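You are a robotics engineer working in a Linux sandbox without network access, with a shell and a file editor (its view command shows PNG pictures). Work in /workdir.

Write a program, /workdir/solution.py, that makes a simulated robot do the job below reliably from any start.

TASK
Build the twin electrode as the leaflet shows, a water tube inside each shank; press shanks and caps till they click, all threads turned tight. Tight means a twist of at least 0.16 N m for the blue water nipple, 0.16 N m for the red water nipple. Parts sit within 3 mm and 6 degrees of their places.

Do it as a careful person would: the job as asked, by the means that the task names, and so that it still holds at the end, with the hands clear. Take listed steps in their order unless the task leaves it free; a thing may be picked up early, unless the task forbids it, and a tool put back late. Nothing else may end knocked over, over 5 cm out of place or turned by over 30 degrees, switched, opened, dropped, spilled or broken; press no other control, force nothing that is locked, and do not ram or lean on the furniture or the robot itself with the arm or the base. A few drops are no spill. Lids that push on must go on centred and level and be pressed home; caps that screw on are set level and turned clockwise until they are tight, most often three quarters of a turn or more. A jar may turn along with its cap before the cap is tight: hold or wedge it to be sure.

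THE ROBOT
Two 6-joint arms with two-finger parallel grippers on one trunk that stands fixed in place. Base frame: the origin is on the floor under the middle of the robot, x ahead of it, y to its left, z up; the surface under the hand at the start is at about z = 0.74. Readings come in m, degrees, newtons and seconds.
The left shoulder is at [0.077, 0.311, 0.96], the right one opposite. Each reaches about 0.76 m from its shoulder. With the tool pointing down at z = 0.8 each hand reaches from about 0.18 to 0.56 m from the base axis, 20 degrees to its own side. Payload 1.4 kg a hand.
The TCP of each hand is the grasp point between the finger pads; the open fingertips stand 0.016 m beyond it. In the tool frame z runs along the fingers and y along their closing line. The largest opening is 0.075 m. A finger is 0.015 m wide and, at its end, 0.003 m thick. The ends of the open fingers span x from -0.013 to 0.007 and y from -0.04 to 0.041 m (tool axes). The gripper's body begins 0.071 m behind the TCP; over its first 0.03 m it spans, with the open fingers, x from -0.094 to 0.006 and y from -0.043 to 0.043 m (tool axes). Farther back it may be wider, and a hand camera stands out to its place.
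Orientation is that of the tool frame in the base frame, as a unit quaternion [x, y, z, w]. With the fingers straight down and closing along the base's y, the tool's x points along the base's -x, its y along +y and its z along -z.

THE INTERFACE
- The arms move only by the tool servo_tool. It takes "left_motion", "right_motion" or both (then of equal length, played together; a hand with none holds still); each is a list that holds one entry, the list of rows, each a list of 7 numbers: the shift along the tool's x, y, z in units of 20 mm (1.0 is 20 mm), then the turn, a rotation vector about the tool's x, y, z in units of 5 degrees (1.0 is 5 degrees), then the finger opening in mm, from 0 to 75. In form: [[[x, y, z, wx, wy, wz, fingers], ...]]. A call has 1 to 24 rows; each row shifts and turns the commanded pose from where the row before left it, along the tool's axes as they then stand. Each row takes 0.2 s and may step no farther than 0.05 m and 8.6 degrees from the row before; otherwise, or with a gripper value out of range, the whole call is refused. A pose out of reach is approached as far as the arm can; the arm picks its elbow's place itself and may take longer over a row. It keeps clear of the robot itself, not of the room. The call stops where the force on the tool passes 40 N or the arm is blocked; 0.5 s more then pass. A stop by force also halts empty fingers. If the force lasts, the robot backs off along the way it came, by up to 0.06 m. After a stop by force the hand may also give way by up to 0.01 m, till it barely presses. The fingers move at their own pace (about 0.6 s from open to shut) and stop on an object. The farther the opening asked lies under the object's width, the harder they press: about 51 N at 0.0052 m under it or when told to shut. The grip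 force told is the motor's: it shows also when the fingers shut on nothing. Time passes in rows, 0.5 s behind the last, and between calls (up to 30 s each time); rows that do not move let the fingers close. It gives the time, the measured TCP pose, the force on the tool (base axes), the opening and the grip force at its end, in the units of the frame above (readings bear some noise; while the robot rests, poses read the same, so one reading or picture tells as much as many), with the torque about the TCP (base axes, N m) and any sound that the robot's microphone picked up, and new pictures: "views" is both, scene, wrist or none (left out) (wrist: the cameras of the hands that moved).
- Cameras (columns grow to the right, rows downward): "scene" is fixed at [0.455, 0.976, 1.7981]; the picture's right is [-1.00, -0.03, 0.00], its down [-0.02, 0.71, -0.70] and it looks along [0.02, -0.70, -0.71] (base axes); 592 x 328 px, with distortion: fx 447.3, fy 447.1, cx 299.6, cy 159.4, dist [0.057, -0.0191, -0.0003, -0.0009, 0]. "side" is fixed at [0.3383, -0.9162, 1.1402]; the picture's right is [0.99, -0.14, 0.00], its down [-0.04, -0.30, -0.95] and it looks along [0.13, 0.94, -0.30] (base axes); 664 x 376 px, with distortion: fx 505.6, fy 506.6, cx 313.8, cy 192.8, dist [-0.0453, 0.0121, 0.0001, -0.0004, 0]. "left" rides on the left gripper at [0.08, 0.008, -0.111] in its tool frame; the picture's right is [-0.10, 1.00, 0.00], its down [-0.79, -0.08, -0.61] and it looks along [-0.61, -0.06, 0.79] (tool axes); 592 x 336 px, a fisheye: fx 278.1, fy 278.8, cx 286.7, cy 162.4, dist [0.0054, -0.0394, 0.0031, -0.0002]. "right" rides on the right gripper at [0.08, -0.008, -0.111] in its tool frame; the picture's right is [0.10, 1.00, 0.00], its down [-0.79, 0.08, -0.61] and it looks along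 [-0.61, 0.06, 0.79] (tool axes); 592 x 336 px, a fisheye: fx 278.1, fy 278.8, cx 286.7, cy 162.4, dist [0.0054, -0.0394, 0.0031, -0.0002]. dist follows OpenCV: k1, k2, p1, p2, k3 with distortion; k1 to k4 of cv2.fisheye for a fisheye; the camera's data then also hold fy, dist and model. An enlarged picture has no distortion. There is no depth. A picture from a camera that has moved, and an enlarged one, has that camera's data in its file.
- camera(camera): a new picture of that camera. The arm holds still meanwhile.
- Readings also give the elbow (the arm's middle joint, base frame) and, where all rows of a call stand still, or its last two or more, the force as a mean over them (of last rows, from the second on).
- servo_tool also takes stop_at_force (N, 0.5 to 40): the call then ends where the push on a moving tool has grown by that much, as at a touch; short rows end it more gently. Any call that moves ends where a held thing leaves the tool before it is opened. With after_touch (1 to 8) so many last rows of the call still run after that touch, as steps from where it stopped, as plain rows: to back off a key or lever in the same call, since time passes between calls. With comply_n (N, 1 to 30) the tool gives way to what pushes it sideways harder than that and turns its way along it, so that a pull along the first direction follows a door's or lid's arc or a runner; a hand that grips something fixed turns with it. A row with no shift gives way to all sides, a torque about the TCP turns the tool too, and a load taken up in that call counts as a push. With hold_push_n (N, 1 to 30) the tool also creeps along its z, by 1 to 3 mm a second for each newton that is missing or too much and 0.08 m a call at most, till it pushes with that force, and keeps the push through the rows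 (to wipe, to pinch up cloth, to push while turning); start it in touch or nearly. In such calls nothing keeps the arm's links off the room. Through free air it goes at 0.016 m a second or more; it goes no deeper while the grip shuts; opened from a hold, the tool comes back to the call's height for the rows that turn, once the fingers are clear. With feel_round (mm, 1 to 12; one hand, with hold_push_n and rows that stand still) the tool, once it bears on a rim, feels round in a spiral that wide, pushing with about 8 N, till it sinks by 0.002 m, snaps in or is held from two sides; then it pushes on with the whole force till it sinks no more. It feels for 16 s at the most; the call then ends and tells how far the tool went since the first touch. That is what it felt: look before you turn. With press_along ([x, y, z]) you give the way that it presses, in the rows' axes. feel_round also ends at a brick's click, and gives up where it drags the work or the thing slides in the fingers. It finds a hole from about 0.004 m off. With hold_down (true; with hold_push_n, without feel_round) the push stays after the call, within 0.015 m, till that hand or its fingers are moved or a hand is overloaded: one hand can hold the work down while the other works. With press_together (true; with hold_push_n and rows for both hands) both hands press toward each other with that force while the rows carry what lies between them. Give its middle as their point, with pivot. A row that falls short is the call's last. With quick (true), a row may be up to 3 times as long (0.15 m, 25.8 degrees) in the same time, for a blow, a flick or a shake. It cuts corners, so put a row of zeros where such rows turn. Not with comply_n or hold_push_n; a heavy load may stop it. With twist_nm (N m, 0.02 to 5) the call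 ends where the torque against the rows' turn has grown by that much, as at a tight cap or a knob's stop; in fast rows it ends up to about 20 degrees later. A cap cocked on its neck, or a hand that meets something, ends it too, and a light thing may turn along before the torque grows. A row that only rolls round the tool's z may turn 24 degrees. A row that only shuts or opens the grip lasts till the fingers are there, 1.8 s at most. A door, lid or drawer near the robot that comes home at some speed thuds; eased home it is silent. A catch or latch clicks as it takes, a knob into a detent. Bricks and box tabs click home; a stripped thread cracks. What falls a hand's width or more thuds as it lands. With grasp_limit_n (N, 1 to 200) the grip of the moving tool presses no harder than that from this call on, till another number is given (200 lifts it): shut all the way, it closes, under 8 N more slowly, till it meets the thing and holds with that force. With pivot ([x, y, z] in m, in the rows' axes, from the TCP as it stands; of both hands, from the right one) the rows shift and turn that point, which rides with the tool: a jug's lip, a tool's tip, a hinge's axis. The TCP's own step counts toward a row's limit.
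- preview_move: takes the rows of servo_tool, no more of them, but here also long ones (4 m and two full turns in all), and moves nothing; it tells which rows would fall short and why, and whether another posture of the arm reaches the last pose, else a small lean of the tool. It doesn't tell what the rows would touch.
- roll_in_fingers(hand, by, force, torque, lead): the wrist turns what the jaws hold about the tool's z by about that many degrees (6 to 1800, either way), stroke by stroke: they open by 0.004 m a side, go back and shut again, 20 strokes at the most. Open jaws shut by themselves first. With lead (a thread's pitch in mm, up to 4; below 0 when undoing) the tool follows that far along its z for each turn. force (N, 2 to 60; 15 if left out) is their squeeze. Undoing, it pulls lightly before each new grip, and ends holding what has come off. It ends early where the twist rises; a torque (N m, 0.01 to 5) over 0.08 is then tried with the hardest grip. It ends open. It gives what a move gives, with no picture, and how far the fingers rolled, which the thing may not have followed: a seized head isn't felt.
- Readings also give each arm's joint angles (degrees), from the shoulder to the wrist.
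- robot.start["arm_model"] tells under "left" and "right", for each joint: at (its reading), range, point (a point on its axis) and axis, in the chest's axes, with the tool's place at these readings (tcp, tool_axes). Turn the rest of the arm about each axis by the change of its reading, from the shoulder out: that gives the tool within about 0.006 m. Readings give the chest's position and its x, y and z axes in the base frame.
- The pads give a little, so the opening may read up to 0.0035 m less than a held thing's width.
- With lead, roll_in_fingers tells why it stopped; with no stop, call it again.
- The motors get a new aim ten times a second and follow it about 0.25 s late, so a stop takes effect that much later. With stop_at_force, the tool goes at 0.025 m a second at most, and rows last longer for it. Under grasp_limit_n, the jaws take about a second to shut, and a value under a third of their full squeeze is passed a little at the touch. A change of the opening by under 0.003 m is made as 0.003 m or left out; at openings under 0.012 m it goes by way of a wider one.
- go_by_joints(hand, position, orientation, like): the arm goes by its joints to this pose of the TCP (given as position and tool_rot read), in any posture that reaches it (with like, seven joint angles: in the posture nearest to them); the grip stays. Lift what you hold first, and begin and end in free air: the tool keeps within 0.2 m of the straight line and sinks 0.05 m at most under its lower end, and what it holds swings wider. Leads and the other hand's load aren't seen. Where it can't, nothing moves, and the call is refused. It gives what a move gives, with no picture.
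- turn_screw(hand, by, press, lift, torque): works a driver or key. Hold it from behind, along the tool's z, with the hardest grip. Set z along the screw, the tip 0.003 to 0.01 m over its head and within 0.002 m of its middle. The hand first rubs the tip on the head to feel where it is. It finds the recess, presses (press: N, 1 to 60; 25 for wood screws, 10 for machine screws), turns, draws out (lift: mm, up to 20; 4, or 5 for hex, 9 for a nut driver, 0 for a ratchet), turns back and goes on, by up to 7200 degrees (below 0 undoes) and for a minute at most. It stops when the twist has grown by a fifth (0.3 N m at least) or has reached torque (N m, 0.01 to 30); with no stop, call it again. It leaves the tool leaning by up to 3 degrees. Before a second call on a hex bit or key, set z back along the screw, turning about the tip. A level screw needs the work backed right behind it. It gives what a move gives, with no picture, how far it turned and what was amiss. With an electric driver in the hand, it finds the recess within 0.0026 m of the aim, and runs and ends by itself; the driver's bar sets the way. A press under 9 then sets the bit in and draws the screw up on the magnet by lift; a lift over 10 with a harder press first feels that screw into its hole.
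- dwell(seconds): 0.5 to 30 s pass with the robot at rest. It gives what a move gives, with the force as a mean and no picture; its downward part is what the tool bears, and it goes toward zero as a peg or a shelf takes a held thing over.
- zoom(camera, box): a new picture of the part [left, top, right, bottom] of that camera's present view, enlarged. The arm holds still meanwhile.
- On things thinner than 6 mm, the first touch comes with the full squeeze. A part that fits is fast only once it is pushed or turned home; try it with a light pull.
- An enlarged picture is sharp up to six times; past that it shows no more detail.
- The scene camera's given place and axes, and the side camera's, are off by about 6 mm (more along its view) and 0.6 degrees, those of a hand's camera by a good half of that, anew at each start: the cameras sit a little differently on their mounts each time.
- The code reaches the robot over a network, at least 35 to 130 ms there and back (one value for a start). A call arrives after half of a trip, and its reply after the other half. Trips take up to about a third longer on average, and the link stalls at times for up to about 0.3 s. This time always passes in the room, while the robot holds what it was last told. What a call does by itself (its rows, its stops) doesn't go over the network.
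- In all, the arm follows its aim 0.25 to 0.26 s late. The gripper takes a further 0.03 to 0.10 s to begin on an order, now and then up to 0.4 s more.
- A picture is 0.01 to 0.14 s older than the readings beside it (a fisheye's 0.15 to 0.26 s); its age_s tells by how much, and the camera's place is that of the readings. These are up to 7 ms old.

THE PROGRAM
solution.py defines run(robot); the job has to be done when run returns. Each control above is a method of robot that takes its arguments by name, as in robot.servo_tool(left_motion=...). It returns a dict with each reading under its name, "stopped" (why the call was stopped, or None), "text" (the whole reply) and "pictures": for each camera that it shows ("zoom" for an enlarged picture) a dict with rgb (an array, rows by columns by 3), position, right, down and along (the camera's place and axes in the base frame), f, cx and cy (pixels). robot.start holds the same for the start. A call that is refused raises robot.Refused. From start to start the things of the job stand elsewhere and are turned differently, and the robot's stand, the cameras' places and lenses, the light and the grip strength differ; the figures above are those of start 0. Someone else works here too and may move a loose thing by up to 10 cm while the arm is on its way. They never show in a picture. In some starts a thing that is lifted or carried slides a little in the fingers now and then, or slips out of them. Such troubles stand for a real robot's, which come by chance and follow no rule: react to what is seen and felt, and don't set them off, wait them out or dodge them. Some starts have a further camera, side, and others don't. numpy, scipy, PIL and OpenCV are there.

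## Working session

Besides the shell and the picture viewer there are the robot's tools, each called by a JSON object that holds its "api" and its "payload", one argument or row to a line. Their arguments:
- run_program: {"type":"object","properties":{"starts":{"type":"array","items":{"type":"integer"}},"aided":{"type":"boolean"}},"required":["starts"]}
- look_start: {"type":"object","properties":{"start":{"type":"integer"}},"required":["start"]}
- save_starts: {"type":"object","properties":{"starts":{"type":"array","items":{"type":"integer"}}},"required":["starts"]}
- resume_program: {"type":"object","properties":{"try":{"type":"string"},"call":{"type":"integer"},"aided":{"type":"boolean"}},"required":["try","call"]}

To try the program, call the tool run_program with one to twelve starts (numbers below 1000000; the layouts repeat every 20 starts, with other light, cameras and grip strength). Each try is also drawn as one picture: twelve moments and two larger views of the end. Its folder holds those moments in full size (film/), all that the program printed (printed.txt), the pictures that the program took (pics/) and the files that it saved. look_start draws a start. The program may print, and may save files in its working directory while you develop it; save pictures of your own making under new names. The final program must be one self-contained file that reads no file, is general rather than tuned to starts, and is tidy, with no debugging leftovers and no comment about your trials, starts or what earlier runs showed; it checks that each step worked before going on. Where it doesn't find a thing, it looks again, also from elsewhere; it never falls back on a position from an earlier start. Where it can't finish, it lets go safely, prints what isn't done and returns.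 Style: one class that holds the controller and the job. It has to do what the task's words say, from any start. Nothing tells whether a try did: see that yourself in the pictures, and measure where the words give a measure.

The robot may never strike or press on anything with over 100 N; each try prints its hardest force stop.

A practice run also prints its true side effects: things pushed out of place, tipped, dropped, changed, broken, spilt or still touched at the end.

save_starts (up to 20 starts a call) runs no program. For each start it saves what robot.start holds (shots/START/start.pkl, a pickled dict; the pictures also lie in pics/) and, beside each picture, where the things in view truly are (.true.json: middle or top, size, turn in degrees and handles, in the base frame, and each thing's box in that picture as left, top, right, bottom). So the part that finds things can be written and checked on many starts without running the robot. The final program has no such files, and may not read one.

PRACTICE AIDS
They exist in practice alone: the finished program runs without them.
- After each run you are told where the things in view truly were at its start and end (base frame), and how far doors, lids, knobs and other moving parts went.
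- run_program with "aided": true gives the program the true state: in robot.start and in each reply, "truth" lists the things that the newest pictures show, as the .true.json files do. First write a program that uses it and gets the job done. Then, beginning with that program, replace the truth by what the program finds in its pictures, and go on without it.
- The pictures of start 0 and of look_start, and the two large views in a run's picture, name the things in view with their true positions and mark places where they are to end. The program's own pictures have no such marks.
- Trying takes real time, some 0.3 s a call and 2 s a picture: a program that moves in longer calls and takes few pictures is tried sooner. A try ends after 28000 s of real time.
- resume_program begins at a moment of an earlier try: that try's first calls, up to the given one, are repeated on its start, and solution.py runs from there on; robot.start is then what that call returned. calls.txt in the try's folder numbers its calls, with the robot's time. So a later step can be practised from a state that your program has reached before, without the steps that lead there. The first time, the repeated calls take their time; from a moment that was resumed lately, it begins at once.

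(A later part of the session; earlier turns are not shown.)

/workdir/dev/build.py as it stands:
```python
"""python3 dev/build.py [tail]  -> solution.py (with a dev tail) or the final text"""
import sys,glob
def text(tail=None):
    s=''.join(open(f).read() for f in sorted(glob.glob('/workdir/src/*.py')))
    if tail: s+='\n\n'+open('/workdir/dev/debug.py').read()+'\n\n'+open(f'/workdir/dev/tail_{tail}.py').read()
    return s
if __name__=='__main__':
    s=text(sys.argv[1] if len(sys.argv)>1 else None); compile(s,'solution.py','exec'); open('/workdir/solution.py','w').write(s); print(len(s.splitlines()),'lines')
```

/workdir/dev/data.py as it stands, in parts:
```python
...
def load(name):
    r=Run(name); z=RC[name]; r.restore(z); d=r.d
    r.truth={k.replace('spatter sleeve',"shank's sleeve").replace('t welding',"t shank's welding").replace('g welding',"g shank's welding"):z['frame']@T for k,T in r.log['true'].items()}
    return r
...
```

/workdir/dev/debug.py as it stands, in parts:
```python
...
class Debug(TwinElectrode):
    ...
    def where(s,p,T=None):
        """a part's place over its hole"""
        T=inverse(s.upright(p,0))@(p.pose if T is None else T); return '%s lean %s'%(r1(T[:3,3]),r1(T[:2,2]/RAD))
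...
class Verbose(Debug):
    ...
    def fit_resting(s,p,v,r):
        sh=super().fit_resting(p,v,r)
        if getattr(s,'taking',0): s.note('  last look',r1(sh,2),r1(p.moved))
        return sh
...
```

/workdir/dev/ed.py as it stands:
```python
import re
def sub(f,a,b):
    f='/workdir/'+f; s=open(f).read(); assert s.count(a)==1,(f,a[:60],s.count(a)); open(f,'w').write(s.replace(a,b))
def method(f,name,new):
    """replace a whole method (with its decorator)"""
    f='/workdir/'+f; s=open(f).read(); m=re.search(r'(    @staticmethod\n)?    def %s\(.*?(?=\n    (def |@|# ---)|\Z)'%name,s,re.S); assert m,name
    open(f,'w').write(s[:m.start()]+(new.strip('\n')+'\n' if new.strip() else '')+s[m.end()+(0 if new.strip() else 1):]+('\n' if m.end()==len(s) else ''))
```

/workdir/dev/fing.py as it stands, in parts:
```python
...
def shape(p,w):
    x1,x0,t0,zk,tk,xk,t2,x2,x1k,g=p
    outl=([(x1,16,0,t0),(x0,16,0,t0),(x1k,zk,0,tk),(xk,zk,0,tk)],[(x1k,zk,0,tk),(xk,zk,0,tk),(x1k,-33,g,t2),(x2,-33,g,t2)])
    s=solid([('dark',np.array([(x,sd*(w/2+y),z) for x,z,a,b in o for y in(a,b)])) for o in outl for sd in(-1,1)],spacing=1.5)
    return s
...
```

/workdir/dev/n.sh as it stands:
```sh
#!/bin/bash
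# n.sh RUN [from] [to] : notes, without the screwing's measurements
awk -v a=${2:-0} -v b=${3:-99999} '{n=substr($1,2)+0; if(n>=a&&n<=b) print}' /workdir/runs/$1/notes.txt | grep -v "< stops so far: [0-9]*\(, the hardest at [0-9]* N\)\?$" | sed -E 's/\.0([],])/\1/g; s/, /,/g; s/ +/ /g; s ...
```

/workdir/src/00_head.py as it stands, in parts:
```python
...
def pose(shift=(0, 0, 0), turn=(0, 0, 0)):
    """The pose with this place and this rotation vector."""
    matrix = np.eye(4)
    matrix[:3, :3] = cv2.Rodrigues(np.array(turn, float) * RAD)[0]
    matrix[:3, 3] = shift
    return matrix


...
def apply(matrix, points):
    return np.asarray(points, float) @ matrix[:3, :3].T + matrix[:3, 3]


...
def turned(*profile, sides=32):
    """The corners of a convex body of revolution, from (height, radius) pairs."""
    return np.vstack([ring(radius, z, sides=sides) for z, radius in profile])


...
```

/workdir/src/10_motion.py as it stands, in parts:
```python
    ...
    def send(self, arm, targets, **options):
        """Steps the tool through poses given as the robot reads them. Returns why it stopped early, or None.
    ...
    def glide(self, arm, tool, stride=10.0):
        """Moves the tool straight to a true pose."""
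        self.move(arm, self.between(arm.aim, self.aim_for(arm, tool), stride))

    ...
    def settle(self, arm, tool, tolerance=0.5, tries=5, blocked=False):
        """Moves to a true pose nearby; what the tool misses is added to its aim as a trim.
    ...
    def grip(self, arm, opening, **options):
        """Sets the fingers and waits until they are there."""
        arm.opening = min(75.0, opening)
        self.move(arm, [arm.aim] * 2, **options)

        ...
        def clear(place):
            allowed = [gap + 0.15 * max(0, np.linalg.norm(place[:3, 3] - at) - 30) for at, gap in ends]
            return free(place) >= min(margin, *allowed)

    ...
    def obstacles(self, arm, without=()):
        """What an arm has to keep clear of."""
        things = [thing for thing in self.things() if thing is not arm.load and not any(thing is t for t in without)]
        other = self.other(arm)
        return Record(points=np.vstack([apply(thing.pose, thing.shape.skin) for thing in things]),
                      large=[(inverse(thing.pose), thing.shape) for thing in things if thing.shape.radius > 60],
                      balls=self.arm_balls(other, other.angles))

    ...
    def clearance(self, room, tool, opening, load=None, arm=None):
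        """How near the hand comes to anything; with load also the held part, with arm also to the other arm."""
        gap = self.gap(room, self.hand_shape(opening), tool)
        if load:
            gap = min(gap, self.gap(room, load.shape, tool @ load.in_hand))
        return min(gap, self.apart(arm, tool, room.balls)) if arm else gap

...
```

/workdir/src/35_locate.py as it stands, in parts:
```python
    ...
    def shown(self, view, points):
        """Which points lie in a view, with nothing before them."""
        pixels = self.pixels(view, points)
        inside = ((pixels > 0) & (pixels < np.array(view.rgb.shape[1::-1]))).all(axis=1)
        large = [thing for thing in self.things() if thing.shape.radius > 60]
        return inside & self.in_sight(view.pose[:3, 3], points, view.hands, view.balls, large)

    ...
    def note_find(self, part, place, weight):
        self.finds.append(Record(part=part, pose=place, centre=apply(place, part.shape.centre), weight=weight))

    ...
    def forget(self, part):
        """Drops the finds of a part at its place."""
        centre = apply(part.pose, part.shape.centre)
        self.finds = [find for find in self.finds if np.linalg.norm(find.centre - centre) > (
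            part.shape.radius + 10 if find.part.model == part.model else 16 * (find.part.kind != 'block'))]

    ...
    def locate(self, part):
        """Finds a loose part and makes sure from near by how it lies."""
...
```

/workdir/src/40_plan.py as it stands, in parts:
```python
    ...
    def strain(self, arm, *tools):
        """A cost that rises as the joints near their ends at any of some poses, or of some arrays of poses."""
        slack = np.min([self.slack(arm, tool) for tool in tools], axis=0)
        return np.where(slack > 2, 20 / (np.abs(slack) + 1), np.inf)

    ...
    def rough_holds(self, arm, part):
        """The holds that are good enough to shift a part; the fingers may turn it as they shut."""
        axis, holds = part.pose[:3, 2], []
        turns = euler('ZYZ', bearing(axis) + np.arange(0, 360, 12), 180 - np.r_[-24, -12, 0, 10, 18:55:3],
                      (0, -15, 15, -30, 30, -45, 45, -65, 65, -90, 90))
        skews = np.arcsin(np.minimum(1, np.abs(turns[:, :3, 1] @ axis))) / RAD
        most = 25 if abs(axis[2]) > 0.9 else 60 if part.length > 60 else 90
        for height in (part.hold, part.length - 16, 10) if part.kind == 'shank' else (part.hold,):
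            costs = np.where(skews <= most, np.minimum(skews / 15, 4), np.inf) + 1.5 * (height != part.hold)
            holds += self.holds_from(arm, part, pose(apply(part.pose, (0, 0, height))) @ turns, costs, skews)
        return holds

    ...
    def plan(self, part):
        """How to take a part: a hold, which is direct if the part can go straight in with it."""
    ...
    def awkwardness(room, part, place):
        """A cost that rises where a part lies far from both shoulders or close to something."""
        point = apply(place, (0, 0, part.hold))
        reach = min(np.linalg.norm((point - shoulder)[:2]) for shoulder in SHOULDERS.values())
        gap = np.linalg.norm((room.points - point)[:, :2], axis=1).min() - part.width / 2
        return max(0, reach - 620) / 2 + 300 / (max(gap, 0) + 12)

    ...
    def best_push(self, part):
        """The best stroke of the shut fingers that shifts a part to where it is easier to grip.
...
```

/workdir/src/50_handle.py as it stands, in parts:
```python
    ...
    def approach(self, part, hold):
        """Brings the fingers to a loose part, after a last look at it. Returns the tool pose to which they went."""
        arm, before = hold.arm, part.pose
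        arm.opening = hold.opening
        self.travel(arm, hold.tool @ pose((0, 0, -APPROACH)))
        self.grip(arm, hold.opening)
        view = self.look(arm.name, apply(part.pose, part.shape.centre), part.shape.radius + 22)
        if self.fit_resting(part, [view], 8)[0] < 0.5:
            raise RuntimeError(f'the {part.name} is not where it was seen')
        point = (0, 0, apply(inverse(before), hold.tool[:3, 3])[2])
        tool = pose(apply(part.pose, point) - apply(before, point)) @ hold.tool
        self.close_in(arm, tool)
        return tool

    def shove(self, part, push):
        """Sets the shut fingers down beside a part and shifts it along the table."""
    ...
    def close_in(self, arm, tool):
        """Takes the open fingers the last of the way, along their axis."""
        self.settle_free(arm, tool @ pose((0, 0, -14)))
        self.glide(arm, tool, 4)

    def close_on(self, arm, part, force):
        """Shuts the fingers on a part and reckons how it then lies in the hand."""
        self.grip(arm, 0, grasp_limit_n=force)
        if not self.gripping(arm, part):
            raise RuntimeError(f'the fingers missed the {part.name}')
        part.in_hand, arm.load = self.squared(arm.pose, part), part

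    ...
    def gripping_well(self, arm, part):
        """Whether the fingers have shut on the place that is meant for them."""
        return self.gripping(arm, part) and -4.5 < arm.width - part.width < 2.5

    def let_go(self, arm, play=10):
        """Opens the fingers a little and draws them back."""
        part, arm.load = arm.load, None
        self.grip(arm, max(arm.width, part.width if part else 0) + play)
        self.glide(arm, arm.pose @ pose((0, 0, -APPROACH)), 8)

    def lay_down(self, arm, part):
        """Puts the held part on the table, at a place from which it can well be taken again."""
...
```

```bash
cd /workdir; cat dev/push.py dev/lay.py dev/e.py dev/common.py; ls shots | head -50
```

```text
from plot import *
ims=[];L=[]
for st,i in [tuple(map(int,a.split(':'))) for a in sys.argv[1:]]:
    d=layout(st); p=d.parts[i]; c=apply(p.pose,p.shape.centre)
    for q in d.parts[:i]: q.pose=d.upright(q,q.seat); q.state='home'
    for k in range(4):
        t0=time.time(); h=d.plan(p); print(st,p.name,'r%.0f'%reach(p),'plan',h.total,'%.0fs'%(time.time()-t0))
        if h.total<math.inf: break
        try: u=d.best_push(p)
        except RuntimeError as e: print(e); break
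        print('  push',u.arm.name,r1(u.total),r1(u.cost),'way',r1(u.way,0),'tip',r1(apply(u.tool,(0,0,16))),'z',r1(u.tool[:3,2],2),'x',r1(u.tool[:3,0],2),r1(d.angles_for(u.arm,u.tool),0),'%.0fs'%(time.time()-t0))
        ims.append(draw(d,c,extra=[apply(u.tool,q) for _,q in d.hand_shape(0).pieces]+[apply(u.place,p.shape.skin)])); L.append('%d %d'%(st,k)); p.pose=u.place
sheet(ims,3,labels=L)
from off import *
import json
HP=pickle.load(open('/workdir/dev/holders.pkl','rb'))
LEAF=pickle.load(open('/workdir/dev/leaflets.pkl','rb')) if os.path.exists('/workdir/dev/leaflets.pkl') else {}
def layout(st):
    d=fake(st)
    for f in glob.glob(f'/workdir/shots/{st}/pics/*.true.json'):
        j=json.load(open(f)); d.take_truth(j if isinstance(j,list) else j.get('things'))
    d.use_truth(); c=HP[st][0]*1000
    d.holder.pose=pose((370,443,0),(0,0,45)) if st==2 else pose((525,50 if st==11 else round(c[1]/50)*50,0))
    pic=d.robot.start['pictures']['scene']; lens=d.cameras['scene'].lens
    K=np.array([[lens['f'],0,lens['cx']],[0,lens['fy'],lens['cy']],[0,0,1.]])
    rgb=cv2.undistort(pic['rgb'],K,np.array(lens['dist'],float))
    v=d.view_of('scene',{**pic,'rgb':rgb}); d.find_leaflet(v)
    for a in d.arms.values(): a.angles=d.angles_for(a,d.rest_pose(a)); a.pose=d.rest_pose(a)
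    return d
def reach(p): return min(np.linalg.norm((apply(p.pose,p.shape.centre)-s)[:2]) for s in SHOULDERS.values())
def chain(d,p):
    out=''
    if p.pose is None: return '?'
    for _ in range(7):
        h=d.plan(p)
        if h.total==math.inf:
            try: u=d.best_push(p)
            except RuntimeError: return out+'NONE(r%.0f)'%reach(p)
            out+='PUSH(r%.0f):%.0f>'%(reach(p),u.total); p.pose=u.place; continue
        if h.direct:
            st=d.setting(h.arm,p,inverse(h.tool)@p.pose,True)
            return out+'%s%d:%.0f/%s'%(h.arm.name[0],h.tilt,h.total,'w%.0f'%st.watcher.cost if st.cost<math.inf else 'X')
        out+='S%s%.0f:%.0f>'%(h.arm.name[0],h.tilt,h.total)
        ih=d.squared(h.tool,p); p.tilts,p.fallen=p.tilts+p.fallen,()
        t=d.better_place(h.arm,p,ih,{})
        if t is None: return out+'NOPLACE'
        T=t@ih; tilt=min((0,90,93),key=lambda a:abs(a-math.degrees(math.acos(T[2,2])))+100*(a not in p.tilts))
        p.pose=d.resting_pose(p,apply(T,p.shape.centre),bearing(T[:3,2]),tilt); p.moves+=1
    return out+'LOOP'
def plan(st):
    d=layout(st); out=[]; t0=time.time()
    for p in d.parts:
        txt=chain(d,p)
        if p.kind=='nipple':
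            p.pose=d.upright(p,p.rest); a,t=d.stroke_for(p); txt+='(%s%d@%.0f)'%(a.name[0],len(t),math.degrees(math.acos(-t[0][2,2])))
        if p.kind in('dust cap','shank','cap'):
            p.pose=d.upright(p,p.rest); h=d.best_regrip(p); txt+='[%s%d]'%(h.arm.name[0],h.tilt) if h.total<math.inf else '[NOREGRIP]'
        out.append(txt); p.pose=d.upright(p,p.seat); p.state='home'
    return '%2d %s  %s %.0fs'%(st,' '.join(out),'' if d.leaflet.pose is not None else 'NOLEAF',time.time()-t0)
if __name__=='__main__':
    import multiprocessing as mp
    for l in mp.Pool(2).imap(plan,[int(a) for a in sys.argv[1:]] or range(20)): print(l,flush=True)
from ed import *
P='src/40_plan.py'
sub(P,'max(0, reach - 620) / 4','max(0, reach - 620) / 2')
import pickle, json, glob, numpy as np, cv2
from scipy.spatial.transform import Rotation as Rot
np.set_printoptions(precision=4,suppress=True,linewidth=170)
def start(s): return pickle.load(open(f'/workdir/shots/{s}/start.pkl','rb'))
def truth(s):
    th={}
    for f in glob.glob(f'/workdir/shots/{s}/pics/*.true.json'):
        for t in json.load(open(f))['things']: th[(t['name'],tuple(t['centre']))]=t
    return [th[k] for k in sorted(th)]
def load(path):
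    p=json.load(open(path+'.json')); p={k:(np.array(v) if isinstance(v,list) else v) for k,v in p.items()}
    p['rgb']=cv2.imread(path+'.png')[:,:,::-1].copy(); return p
def axes(p): return np.array([p['right'],p['down'],p['along']],float).T
def proj_cam(p,X):
    X=np.asarray(X,float); f=p['f']; fy=p.get('fy',f); d=p.get('dist')
    if p.get('model')=='fisheye':
        r=np.hypot(X[...,0],X[...,1]); t=np.arctan2(r,X[...,2]); t2=t*t
        td=t*(1+t2*(d[0]+t2*(d[1]+t2*(d[2]+t2*d[3])))); s=td/np.maximum(r,1e-12); x=X[...,0]*s; y=X[...,1]*s
    else:
        x=X[...,0]/X[...,2]; y=X[...,1]/X[...,2]
        if d is not None:
            r2=x*x+y*y; k=1+r2*(d[0]+r2*(d[1]+r2*d[4]))
            x,y=x*k+2*d[2]*x*y+d[3]*(r2+2*x*x), y*k+d[2]*(r2+2*y*y)+2*d[3]*x*y
    return np.stack([f*x+p['cx'],fy*y+p['cy']],-1)
def proj(p,X): return proj_cam(p,(np.asarray(X)-p['position'])@axes(p))
def ortho(p,z,x0=-0.1,x1=0.9,y0=-0.6,y1=0.8,res=0.001):
    xs=np.arange(x1,x0,-res); ys=np.arange(y1,y0,-res)
    X,Y=np.meshgrid(xs,ys,indexing='ij'); uv=proj(p,np.stack([X,Y,X*0+z],-1)).astype(np.float32)
    return cv2.remap(p['rgb'],uv[...,0],uv[...,1],cv2.INTER_LINEAR),X,Y
0
1
10
11
12
13
14
15
16
17
18
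19
2
3
4
5
6
7
8
9
```

```bash
cd /workdir/dev; cat > e.py <<'EOF'
from ed import *
H='src/50_handle.py'; P='src/40_plan.py'; M='src/10_motion.py'
sub(H,"""        if self.fit_resting(part, [view], 8)[0] < 0.5:
            raise""","""        in_view = self.shown(view, apply(part.pose, part.shape.skin)).mean() > 0.6
        if in_view and self.fit_resting(part, [view], 8)[0] < 0.5:
            raise""")
sub(H,"""        self.glide(arm, tool, 4)

    def close_on""","""        self.glide(arm, tool, 4)
        if np.linalg.norm((tool - arm.pose)[:3, 3]) > 2.5:
            self.settle(arm, tool, 2, 2)

    def close_on""")
sub(H,'''        """Shuts the fingers on a part and reckons how it then lies in the hand."""
        self.grip(arm, 0, grasp_limit_n=force)
''','''        """Shuts the fingers on a part, which may shift as they do, and reckons how it then lies in the hand."""
        arm.opening = 0
        if self.send(arm, [arm.aim] * 2, grasp_limit_n=force):
            self.grip(arm, 0)
''')
sub(P,"""        for height in (part.hold, part.length - 16, 10) if part.kind == 'shank' else (part.hold,):
            costs = np.where(skews <= most, np.minimum(skews / 15, 4), np.inf) + 1.5 * (height != part.hold)
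""","""        ends = {part.length - 16: 1.5, 10: 1.5, part.length - 3: 4} if part.kind == 'shank' else {}
        for height, cost in {part.hold: 0, **ends}.items():
            costs = np.where(skews <= most, np.minimum(skews / 15, 4), np.inf) + cost
""")
EOF
python3 e.py; cd ..; python3 dev/build.py x; grep -n "def close_in" -A8 src/50_handle.py
```

```text
2132 lines
40:    def close_in(self, arm, tool):
41-        """Takes the open fingers the last of the way, along their axis."""
42-        self.settle_free(arm, tool @ pose((0, 0, -14)))
43-        self.glide(arm, tool, 4)
44-        if np.linalg.norm((tool - arm.pose)[:3, 3]) > 2.5:
45-            self.settle(arm, tool, 2, 2)
46-
47-    def close_on(self, arm, part, force):
48-        """Shuts the fingers on a part, which may shift as they do, and reckons how it then lies in the hand."""
```

{"api": "run_program", "payload": {
  "starts": [14,74,1,41],
  "aided": true
}}

```text
start 14: the program ran to its end; ended at 270 s after 149 calls; force stops 0; side effects: none; picture: runs/026_start14/film.png
truly, at the start (base frame, m): long water tube middle [0.457, 0.24, 0.791], turned -85.0 degrees; spatter sleeve middle [0.384, 0.152, 0.752], turned -121.0 degrees; short water tube middle [0.508, -0.284, 0.779], turned -100.0 degrees; spatter sleeve middle [0.355, -0.157, 0.752], turned -127.0 degrees; long shank middle [0.395, -0.037, 0.752], turned -142.0 degrees; welding cap middle [0.633, 0.118, 0.748], turned 162.0 degrees; blue water nipple middle [0.564, 0.215, 0.753], turned -39.0 degrees; blue dust cap middle [0.633, 0.308, 0.75], turned 48.0 degrees; short shank middle [0.762, -0.233, 0.752], turned 168.0 degrees; welding cap middle [0.381, -0.283, 0.748], turned -18.0 degrees; red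 water nipple middle [0.608, -0.395, 0.753], turned -178.0 degrees; red dust cap middle [0.414, -0.11, 0.75], turned -135.0 degrees; short shank block middle [0.508, -0.284, 0.75], turned -100.0 degrees; long shank block middle [0.457, 0.24, 0.75], turned -85.0 degrees
truly, at the end (base frame, m): long water tube middle [0.457, 0.24, 0.791], turned -85.0 degrees; spatter sleeve middle [0.384, 0.152, 0.752], turned -121.0 degrees; short water tube middle [0.508, -0.284, 0.779], turned -100.0 degrees; spatter sleeve middle [0.355, -0.157, 0.752], turned -127.0 degrees; long shank middle [0.395, -0.037, 0.752], turned -142.0 degrees; welding cap middle [0.633, 0.118, 0.748], turned 162.0 degrees; blue water nipple middle [0.564, 0.215, 0.753], turned -39.0 degrees; blue dust cap middle [0.633, 0.308, 0.75], turned 48.0 degrees; short shank middle [0.289, 0.235, 0.752], turned -94.0 degrees; welding cap middle [0.381, -0.283, 0.748], turned -18.0 degrees; red water nipple middle [0.608, -0.395, 0.753], turned -178.0 degrees; red dust cap middle [0.414, -0.11, 0.75], turned -135.0 degrees; long shank block middle [0.457, 0.24, 0.75], turned -85.0 degrees; short shank block middle [0.508, -0.284, 0.75], turned -100.0 degrees
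[107 t185] ERR the right arm was stopped: stopped in row 6 (right hand): the held thing left the tool; the commanded pose is now the measured one
[125 t218] short shank loose 0 [729.0, -232.0, 12.0]
[139 t242] short shank held 0 [723.0, -232.0, 16.0]
real 313 s, cpu 67 s, sim 270 s, calls 149, pics 49

start 74: the program ran to its end; ended at 265 s after 148 calls; force stops 0; side effects: none; picture: runs/026_start74/film.png
truly, at the start (base frame, m): long water tube middle [0.457, 0.24, 0.791], turned -85.0 degrees; spatter sleeve middle [0.384, 0.152, 0.752], turned -121.0 degrees; short water tube middle [0.508, -0.284, 0.779], turned -100.0 degrees; spatter sleeve middle [0.355, -0.157, 0.752], turned -127.0 degrees; long shank middle [0.395, -0.037, 0.752], turned -142.0 degrees; welding cap middle [0.633, 0.118, 0.748], turned 162.0 degrees; blue water nipple middle [0.564, 0.215, 0.753], turned -39.0 degrees; blue dust cap middle [0.633, 0.308, 0.75], turned 48.0 degrees; short shank middle [0.762, -0.233, 0.752], turned 168.0 degrees; welding cap middle [0.381, -0.283, 0.748], turned -18.0 degrees; red water nipple middle [0.608, -0.395, 0.753], turned -178.0 degrees; red dust cap middle [0.414, -0.11, 0.75], turned -135.0 degrees; long shank block middle [0.457, 0.24, 0.75], turned -85.0 degrees; short shank block middle [0.508, -0.284, 0.75], turned -100.0 degrees
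truly, at the end (base frame, m): long water tube middle [0.457, 0.24, 0.791], turned -85.0 degrees; spatter sleeve middle [0.384, 0.152, 0.752], turned -121.0 degrees; short water tube middle [0.508, -0.284, 0.779], turned -100.0 degrees; spatter sleeve middle [0.355, -0.157, 0.752], turned -127.0 degrees; long shank middle [0.395, -0.037, 0.752], turned -142.0 degrees; welding cap middle [0.633, 0.118, 0.748], turned 162.0 degrees; blue water nipple middle [0.564, 0.215, 0.753], turned -39.0 degrees; blue dust cap middle [0.633, 0.308, 0.75], turned 48.0 degrees; short shank middle [0.288, 0.041, 0.752], turned -64.0 degrees; welding cap middle [0.381, -0.283, 0.748], turned -18.0 degrees; red water nipple middle [0.608, -0.395, 0.753], turned -178.0 degrees; red dust cap middle [0.414, -0.11, 0.75], turned -135.0 degrees; long shank block middle [0.457, 0.24, 0.75], turned -85.0 degrees; short shank block middle [0.508, -0.284, 0.75], turned -100.0 degrees
[107 t182] ERR the right arm was stopped: stopped in row 6 (right hand): the held thing left the tool; the commanded pose is now the measured one
[125 t215] short shank loose 0 [724.0, -232.0, 12.0]
[137 t236] short shank held 0 [721.0, -231.0, 18.0]
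real 302 s, cpu 63 s, sim 265 s, calls 148, pics 49

start 1: the program ran to its end; ended at 282 s after 143 calls; force stops 0; side effects: none; picture: runs/026_start1/film.png
truly, at the start (base frame, m): long water tube middle [0.416, 0.303, 0.791], turned -86.0 degrees; spatter sleeve middle [0.571, 0.399, 0.752], turned -146.0 degrees; short water tube middle [0.471, -0.079, 0.779], turned -96.0 degrees; spatter sleeve middle [0.544, -0.211, 0.752], turned 13.0 degrees; long shank middle [0.583, 0.063, 0.752], turned 94.0 degrees; welding cap middle [0.656, 0.406, 0.748], turned 83.0 degrees; blue water nipple middle [0.433, 0.132, 0.753], turned 179.0 degrees; blue dust cap middle [0.475, 0.37, 0.75], turned -38.0 degrees; short shank middle [0.66, -0.019, 0.752], turned -23.0 degrees; welding cap middle [0.44, -0.346, 0.748], turned 144.0 degrees; red water nipple middle [0.655, -0.156, 0.753], turned -155.0 degrees; red dust cap middle [0.558, -0.163, 0.75], turned 90.0 degrees; short shank block middle [0.471, -0.079, 0.75], turned -96.0 degrees; long shank block middle [0.416, 0.303, 0.75], turned -86.0 degrees
truly, at the end (base frame, m): long water tube middle [0.416, 0.303, 0.791], turned -86.0 degrees; spatter sleeve middle [0.571, 0.399, 0.752], turned -146.0 degrees; short water tube middle [0.471, -0.079, 0.779], turned -96.0 degrees; spatter sleeve middle [0.544, -0.211, 0.752], turned 13.0 degrees; long shank middle [0.328, -0.223, 0.752], turned 114.0 degrees; welding cap middle [0.656, 0.406, 0.748], turned 83.0 degrees; blue water nipple middle [0.433, 0.132, 0.753], turned 179.0 degrees; blue dust cap middle [0.475, 0.37, 0.75], turned -38.0 degrees; short shank middle [0.674, 0.039, 0.752], turned -29.0 degrees; welding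 cap middle [0.44, -0.346, 0.748], turned 144.0 degrees; red water nipple middle [0.655, -0.156, 0.753], turned -155.0 degrees; red dust cap middle [0.558, -0.163, 0.75], turned 90.0 degrees; long shank block middle [0.416, 0.303, 0.75], turned -86.0 degrees; short shank block middle [0.471, -0.079, 0.75], turned -96.0 degrees
[106 t196] long shank loose 0 [583.0, 24.0, 12.0]
[118 t228] ERR the fingers missed the long shank
[121 t231] long shank loose 0 [590.0, 37.0, 12.0]
[142 t279] long shank loose 1 [328.0, -223.0, 12.0]
real 339 s, cpu 98 s, sim 282 s, calls 143, pics 46

start 41: the program ran to its end; ended at 298 s after 136 calls; force stops 0; side effects: none; picture: runs/026_start41/film.png
truly, at the start (base frame, m): long water tube middle [0.416, 0.303, 0.791], turned -86.0 degrees; spatter sleeve middle [0.571, 0.399, 0.752], turned -146.0 degrees; short water tube middle [0.471, -0.079, 0.779], turned -96.0 degrees; spatter sleeve middle [0.544, -0.211, 0.752], turned 13.0 degrees; long shank middle [0.583, 0.063, 0.752], turned 94.0 degrees; welding cap middle [0.656, 0.406, 0.748], turned 83.0 degrees; blue water nipple middle [0.433, 0.132, 0.753], turned 179.0 degrees; blue dust cap middle [0.475, 0.37, 0.75], turned -38.0 degrees; short shank middle [0.66, -0.019, 0.752], turned -23.0 degrees; welding cap middle [0.44, -0.346, 0.748], turned 144.0 degrees; red water nipple middle [0.655, -0.156, 0.753], turned -155.0 degrees; red dust cap middle [0.558, -0.163, 0.75], turned 90.0 degrees; short shank block middle [0.471, -0.079, 0.75], turned -96.0 degrees; long shank block middle [0.416, 0.303, 0.75], turned -86.0 degrees
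truly, at the end (base frame, m): long water tube middle [0.416, 0.303, 0.791], turned -86.0 degrees; spatter sleeve middle [0.571, 0.399, 0.752], turned -146.0 degrees; short water tube middle [0.471, -0.079, 0.779], turned -96.0 degrees; spatter sleeve middle [0.544, -0.211, 0.752], turned 13.0 degrees; long shank middle [0.3, 0.146, 0.752], turned 86.0 degrees; welding cap middle [0.656, 0.406, 0.748], turned 83.0 degrees; blue water nipple middle [0.433, 0.132, 0.753], turned 179.0 degrees; blue dust cap middle [0.475, 0.37, 0.75], turned -38.0 degrees; short shank middle [0.642, -0.11, 0.752], turned -15.0 degrees; welding cap middle [0.44, -0.346, 0.748], turned 144.0 degrees; red water nipple middle [0.655, -0.156, 0.753], turned -155.0 degrees; red dust cap middle [0.558, -0.163, 0.75], turned 90.0 degrees; long shank block middle [0.416, 0.303, 0.75], turned -86.0 degrees; short shank block middle [0.471, -0.079, 0.75], turned -96.0 degrees
[99 t182] long shank loose 0 [584.0, 62.0, 12.0]
[114 t239] long shank loose 0 [584.0, 21.0, 12.0]
[134 t290] long shank loose 1 [300.0, 146.0, 12.0]
real 371 s, cpu 121 s, sim 298 s, calls 136, pics 43
```

```bash
cd /workdir; W=170 dev/n.sh 026_start14 93 200 | head -50; echo; W=170 dev/n.sh 026_start1 85 200 | head -40; echo;  W=170 dev/n.sh 026_start41 80 200 | head -40
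```

```text
[93 t144] SURVEY 14 [5,5] leaflet True [5.3,2.2,2.6,0.9,1.2,2.2,0,0.8,1.3,0.1,2.2,2.1,1.2,1.4]
[93 t144] plan left tilt 70.0 open 38 total 5.1 direct
[93 t144] STEP short shank loose
[96 t154] identify right [0.77,0.48] [775,-194,12] [-0.99,0.14,-0.05]
[96 t154] plan right tilt 12.0 open 50 total 11.0 ROUGH
[99 t158] last look [0.76] [0,1.6,-3.3,0.4,0.3,0.5]
[103 t167] closed right width 10.9 in hand [-48.1,0,62.7] [0.67,-0,-0.74]
[107 t182] < stopped in row 6 (right hand): the held thing left the tool; the commanded pose is now the measured one
[107 t185] ERR the right arm was stopped: stopped in row 6 (right hand): the held thing left the tool; the commanded pose is now the measured one
[107 t185] RECOVER short shank held False
[114 t195] m [0,0,39.5] -> [-0,0,39.4] lean [0,-0] [1] true [203,-198,-25] tilt 94 b [-0,-0,0]
[118 t203] m [0,0,39.5] -> [0.1,-0.4,41] lean [-0.3,0.4] [6] true [203,-198,-25] tilt 94 b [-0,1,-0]
[122 t213] m [0,0,38] -> [0.4,-0.7,40.3] lean [-1,1] [24] true [203,-198,-25] tilt 94 b [1,-5,-1]
[125 t218] recovered loose
[125 t218] short shank loose 0 [729,-232,12]
[125 t218] STEP short shank loose
[128 t222] identify right [0.77,0.49] [742,-194,12] [-0.99,-0.09,-0.05]
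[128 t222] plan right tilt -42.0 open 38 total 10.1 direct
[131 t225] last look [0.74] [0.2,2.2,-2.4,0.4,0.3,0.1]
[138 t241] closed right width 19.8 in hand [-35.4,0,46] [0.67,-0,-0.74]
[139 t242] short shank held 0 [723,-232,16]
[139 t242] plan left tilt -50.0 open 34 total 7.2 direct
[139 t242] plan right tilt 80.0 open 34 total 6.8 direct
[139 t242] RECOVER short shank held True
[142 t253] AIM OFF right [11,-6.3,4.3] [1.4,1.8,-1]
[147 t263] recovered loose

[90 t131] SURVEY 13 [5,4] leaflet True [2.8,2.6,1.3,0.5,0.8,0.8,1.4,0.7,0.4,1.2,0.8,1.4,0.4,1.1]
[90 t131] plan NONE
[90 t131] STEP long shank loose
[93 t142] identify left [0.83,0.35] [591,76,12] [-0.1,0.99,-0.06]
[93 t142] plan NONE
[93 t142] SHOVE left 3.8 [-0,-53,0] [588,136,27.5] [0.29,-0.5,-0.82]
[106 t196] long shank loose 0 [583,24,12]
[106 t196] STEP long shank loose
[109 t200] identify left [0.87,0.44] [592,36,12] [-0.11,0.99,-0.06]
[109 t200] plan right tilt 37.0 open 50 total 12.3 ROUGH
[112 t214] last look [0.86] [-0.4,1.7,-0.2,0.8,-0.5,-0.5]
[118 t228] ERR the fingers missed the long shank
[118 t228] RECOVER long shank loose False
[121 t231] recovered loose
[121 t231] long shank loose 0 [590,37,12]
[121 t231] STEP long shank loose
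[124 t233] identify left [0.85,0.46] [599,51,13] [-0.22,0.97,-0.06]
[124 t233] plan right tilt 14.0 open 38 total 11.9 ROUGH
[128 t246] last look [0.92] [0.1,2.5,5.4,0.5,0.4,0.1]
[134 t259] closed right width 25.5 in hand [-8.9,0,8.2] [0.98,-0,0.22]
[142 t279] long shank loose 1 [328,-223,12]
[142 t279] plan right tilt 1.0 open 50 total 10.6 ROUGH
[142 t279] plan left tilt 36.0 open 46 total 6.1 ROUGH
[142 t279] plan right tilt 0.0 open 34 total 2.7 ROUGH

[84 t120] SURVEY 13 [5,4] leaflet True [2,4.4,1.9,0.6,1.2,0.9,1.2,2.5,0.8,2,1.1,0.8,0.7,0.5]
[84 t120] plan NONE
[84 t120] STEP long shank loose
[87 t130] identify left [0.8,0.36] [591,76,12] [-0.1,0.99,-0.05]
[87 t130] plan NONE
[87 t130] SHOVE left 4.0 [-0,-53,0] [588.5,135.4,33] [0.29,-0.5,-0.82]
[99 t182] long shank loose 0 [584,62,12]
[99 t182] STEP long shank loose
[103 t189] identify left [0.84,0.36] [593,75,12] [-0.08,1,-0.05]
[103 t189] plan NONE
[103 t189] SHOVE left 3.7 [-0,-53,0] [591.2,134.6,24.5] [0.29,-0.5,-0.82]
[114 t239] long shank loose 0 [584,21,12]
[114 t239] STEP long shank loose
[117 t243] identify left [0.8,0.31] [594,33,12] [-0.12,0.99,-0.05]
[117 t243] plan right tilt 37.0 open 50 total 12.7 ROUGH
[120 t254] last look [0.85] [-0.4,1.8,-0.4,-0,-0.4,-0.4]
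[125 t265] closed right width 16.6 in hand [3.8,0,4] [-0.28,-0,0.96]
[134 t290] long shank loose 1 [300,146,12]
[134 t290] plan right tilt 36.0 open 65 total 10.2 ROUGH
[134 t290] plan left tilt 24.0 open 46 total 5.6 ROUGH
[134 t290] plan right tilt 0.0 open 34 total 2.7 ROUGH
```

```bash
cd /workdir/dev; cat > tr.py <<'EOF'
"""tr.py RUN name... : when the truth of things changed"""
import sys,pickle,numpy as np
from types import SimpleNamespace as Record
L=pickle.load(open(f'/workdir/runs/{sys.argv[1]}/log.pkl','rb'))
for name in sys.argv[2:]:
    last=None
    for m in L['metas']:
        if name in m['true']:
            T,n=m['true'][name]
            if last is None or np.abs(T-last)[:3,3].max()>2 or np.abs(T-last)[:3,:3].max()>0.08: print(name,'call',n,np.round(T[:3,3]),np.round(T[:3,2],2)); last=T
EOF
for r in 026_start1 026_start41; do python3 tr.py $r "short shank" "long shank"; echo; done; cat calls.py; cat pv.py
```

```text
short shank call 3 [626.  -5.  15.] [ 0.92 -0.39 -0.07]
short shank call 128 [642.  57.  15.] [ 0.87 -0.48 -0.07]
long shank call 3 [586.  14.  14.] [-0.07  1.   -0.03]
long shank call 109 [587. -25.  14.] [-0.09  1.   -0.03]
long shank call 124 [599. -11.  14.] [-0.19  0.98 -0.03]

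short shank call 3 [626.  -5.  15.] [ 0.92 -0.39 -0.07]
short shank call 120 [ 606. -100.   15.] [ 0.96 -0.26 -0.07]
long shank call 3 [586.  14.  14.] [-0.07  1.   -0.03]
long shank call 117 [589. -28.  14.] [-0.1   0.99 -0.03]

"""python3 dev/calls.py RUN a b : the calls of a run"""
import pickle,sys,numpy as np
z=pickle.load(open(f'/workdir/runs/{sys.argv[1]}/log.pkl','rb')); a,b=map(int,sys.argv[2:4])
for n,name,k,r in z['calls']:
    if a<=n<=b:
        if name=='zoom': print(n,'zoom',k['camera']); continue
        h='left' if 'left_motion' in k else 'right'; rows=np.array(k[h+'_motion'][0])
        print(n,'t%.0f'%r['time'],h[0],{a:b for a,b in k.items() if 'motion' not in a and a!='views'},len(rows),'g%.0f'%rows[-1,6],np.round(np.array(r[h+'_position'])*1000-(0,0,740),1),'w%.1f'%(r[h+'_width']*1000),'F',np.round(r[h+'_ft_force']),'M',r[h+'_moment'],np.round(r[h+'_joint angles']).astype(int) if len(sys.argv)>4 else '',(r['stopped'] or '')[:60],[x for x in r if 'sound' in x or 'heard' in x])
"""python3 dev/pv.py RUN calls... : pictures with the fitted outlines (cyan: guess, magenta: fit)"""
from off import *
def pic(r,i,size=None):
    d=r.d; v=r.view(i); m=v.meta; im=v.rgb[:,:,::-1].copy(); d.holder.pose=m['holder']
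    for p in d.parts: p.state,p.pose=m['parts'][p.name]
    for b,T in zip(d.blocks,m['blocks']): b.pose=T
    if 'fit' in m:
        by={t.name:t for t in [d.holder]+d.parts}; ts=[by[k] for k in m['fit'][1] if k in by]
        for t in ts[-2:]:
            if t.pose is not None and t is not d.holder and not os.environ.get('NOGUESS'): dots(im,d.edges(v,t)[1],(255,255,0),.6)
        v.pose=m['fit'][0]
        for t in ts: t.pose=m['fit'][1][t.name]
        for t in ts: dots(im,d.edges(v,t)[1],(255,0,255),1.1)
    return cv2.resize(im,None,fx=size/im.shape[1],fy=size/im.shape[1],interpolation=cv2.INTER_AREA) if size else im
if __name__=='__main__':
    r=Run(sys.argv[1]); ns=[m['n'] for m in r.metas]; I=[]
    for a in sys.argv[2:]:
        if a.startswith('-'): I+=range(len(ns)+int(a),len(ns))
        elif ':' in a: lo,hi=map(int,a.split(':')); I+=[i for i,n in enumerate(ns) if lo<=n<=hi]
        else: I.append(ns.index(int(a)))
    cols=min(len(I),4 if len(I)!=6 else 3) if len(I)<13 else 6; size=int(os.environ.get('SIZE',min(500,1440//cols)))
    sheet([pic(r,i,size) for i in I],cols,labels=['%d %s'%(ns[i],r.metas[i]['camera']) for i in I])
```

View /workdir/runs/026_start41/film.png

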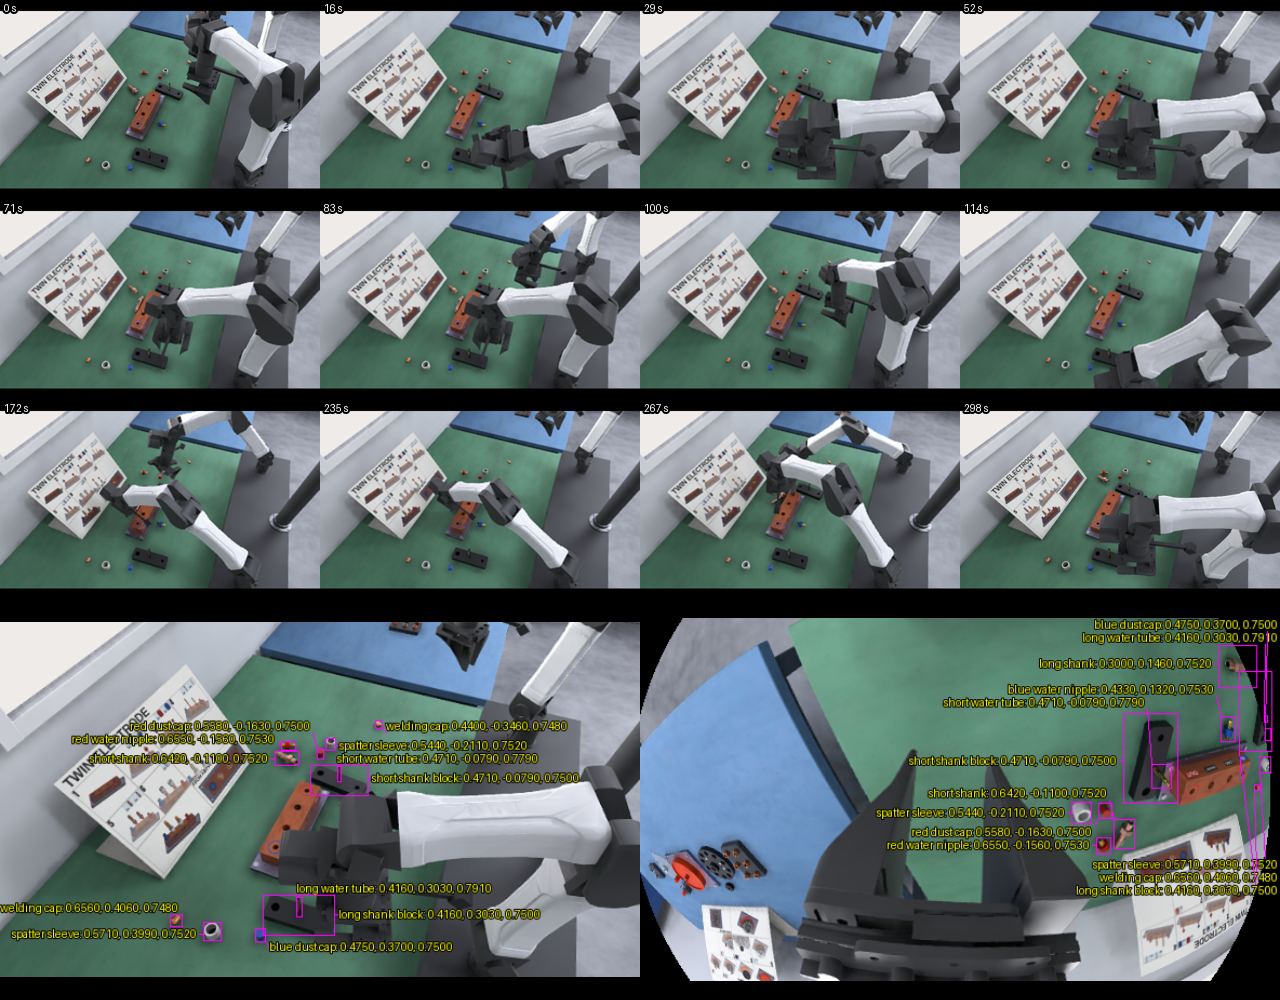

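```bash
cd /workdir/dev; cat > e.py <<'EOF'
from ed import *
H='src/50_handle.py'; P='src/40_plan.py'; M='src/10_motion.py'; J='src/60_job.py'
method(H,'take','''
    def drag(self, arm, part):
        """Slides a part that is gripped too weakly for lifting along the table, to where it is easier to grip."""
        room, tool = self.obstacles(arm, [part]), pose((0, 0, 2)) @ arm.pose

        def cost(way):
            gap = min(self.clearance(room, pose(share * way + (0, 0, 8)) @ tool, part.width + 14, part)
                      for share in (0.3, 0.6, 1))
            return 100 * (gap < 5) + self.awkwardness(room, part, pose(way) @ part.pose) + self.strain(arm, pose(way) @ tool)

        self.glide(arm, pose(min(turned((0, 0), (0, 35), (0, 70), sides=24), key=cost)) @ tool, 3)
        self.note_find(part, part.pose, 0.3)
        self.let_go(arm, 14)

    def take(self, part, hold):
        """Grips a loose part and lifts it clear. If the grip does not serve to set it in, it is put elsewhere."""
        arm = hold.arm
        self.approach(part, hold)
        self.close_on(arm, part, 30)
        self.forget(part)
        if arm.width < 0.65 * part.width:
            return self.drag(arm, part)
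        lift = 15 if part.tilts else 26
        part.state, part.tilts, part.fallen = 'held', part.tilts + part.fallen, ()
        self.glide(arm, pose((0, 0, lift)) @ arm.pose, 5)
        if not (hold.direct and self.gripping_well(arm, part)):
            self.lay_down(arm, part)
''')
method(J,'pick','''
    def pick(self, part):
        """Takes a loose part, or pushes it if it can not be gripped where it lies."""
        self.locate(part)
        hold = self.plan(part)
        if hold.total < math.inf:
            self.take(part, hold)
        else:
            self.shove(part, self.best_push(part))
''')
EOF
python3 e.py; cd ..; python3 dev/build.py run; cat runs/024_start*/printed.txt | head -5; ls runs | grep 024
```

```text
2141 lines
[862] Trying again: the long shank's welding cap does not go home
[909] Trying again: the long shank's welding cap does not go home
[1011] The twin electrode is built.
real 2422 s, cpu 270 s, sim 1875 s, calls 1011, pics 315
[458] Trying again: the blue dust cap is not found
024_start40
024_start42
024_start43
024_start45
024_start46
024_start48
024_start49
024_start50
024_start52
024_start54
024_start59
024_start67
```

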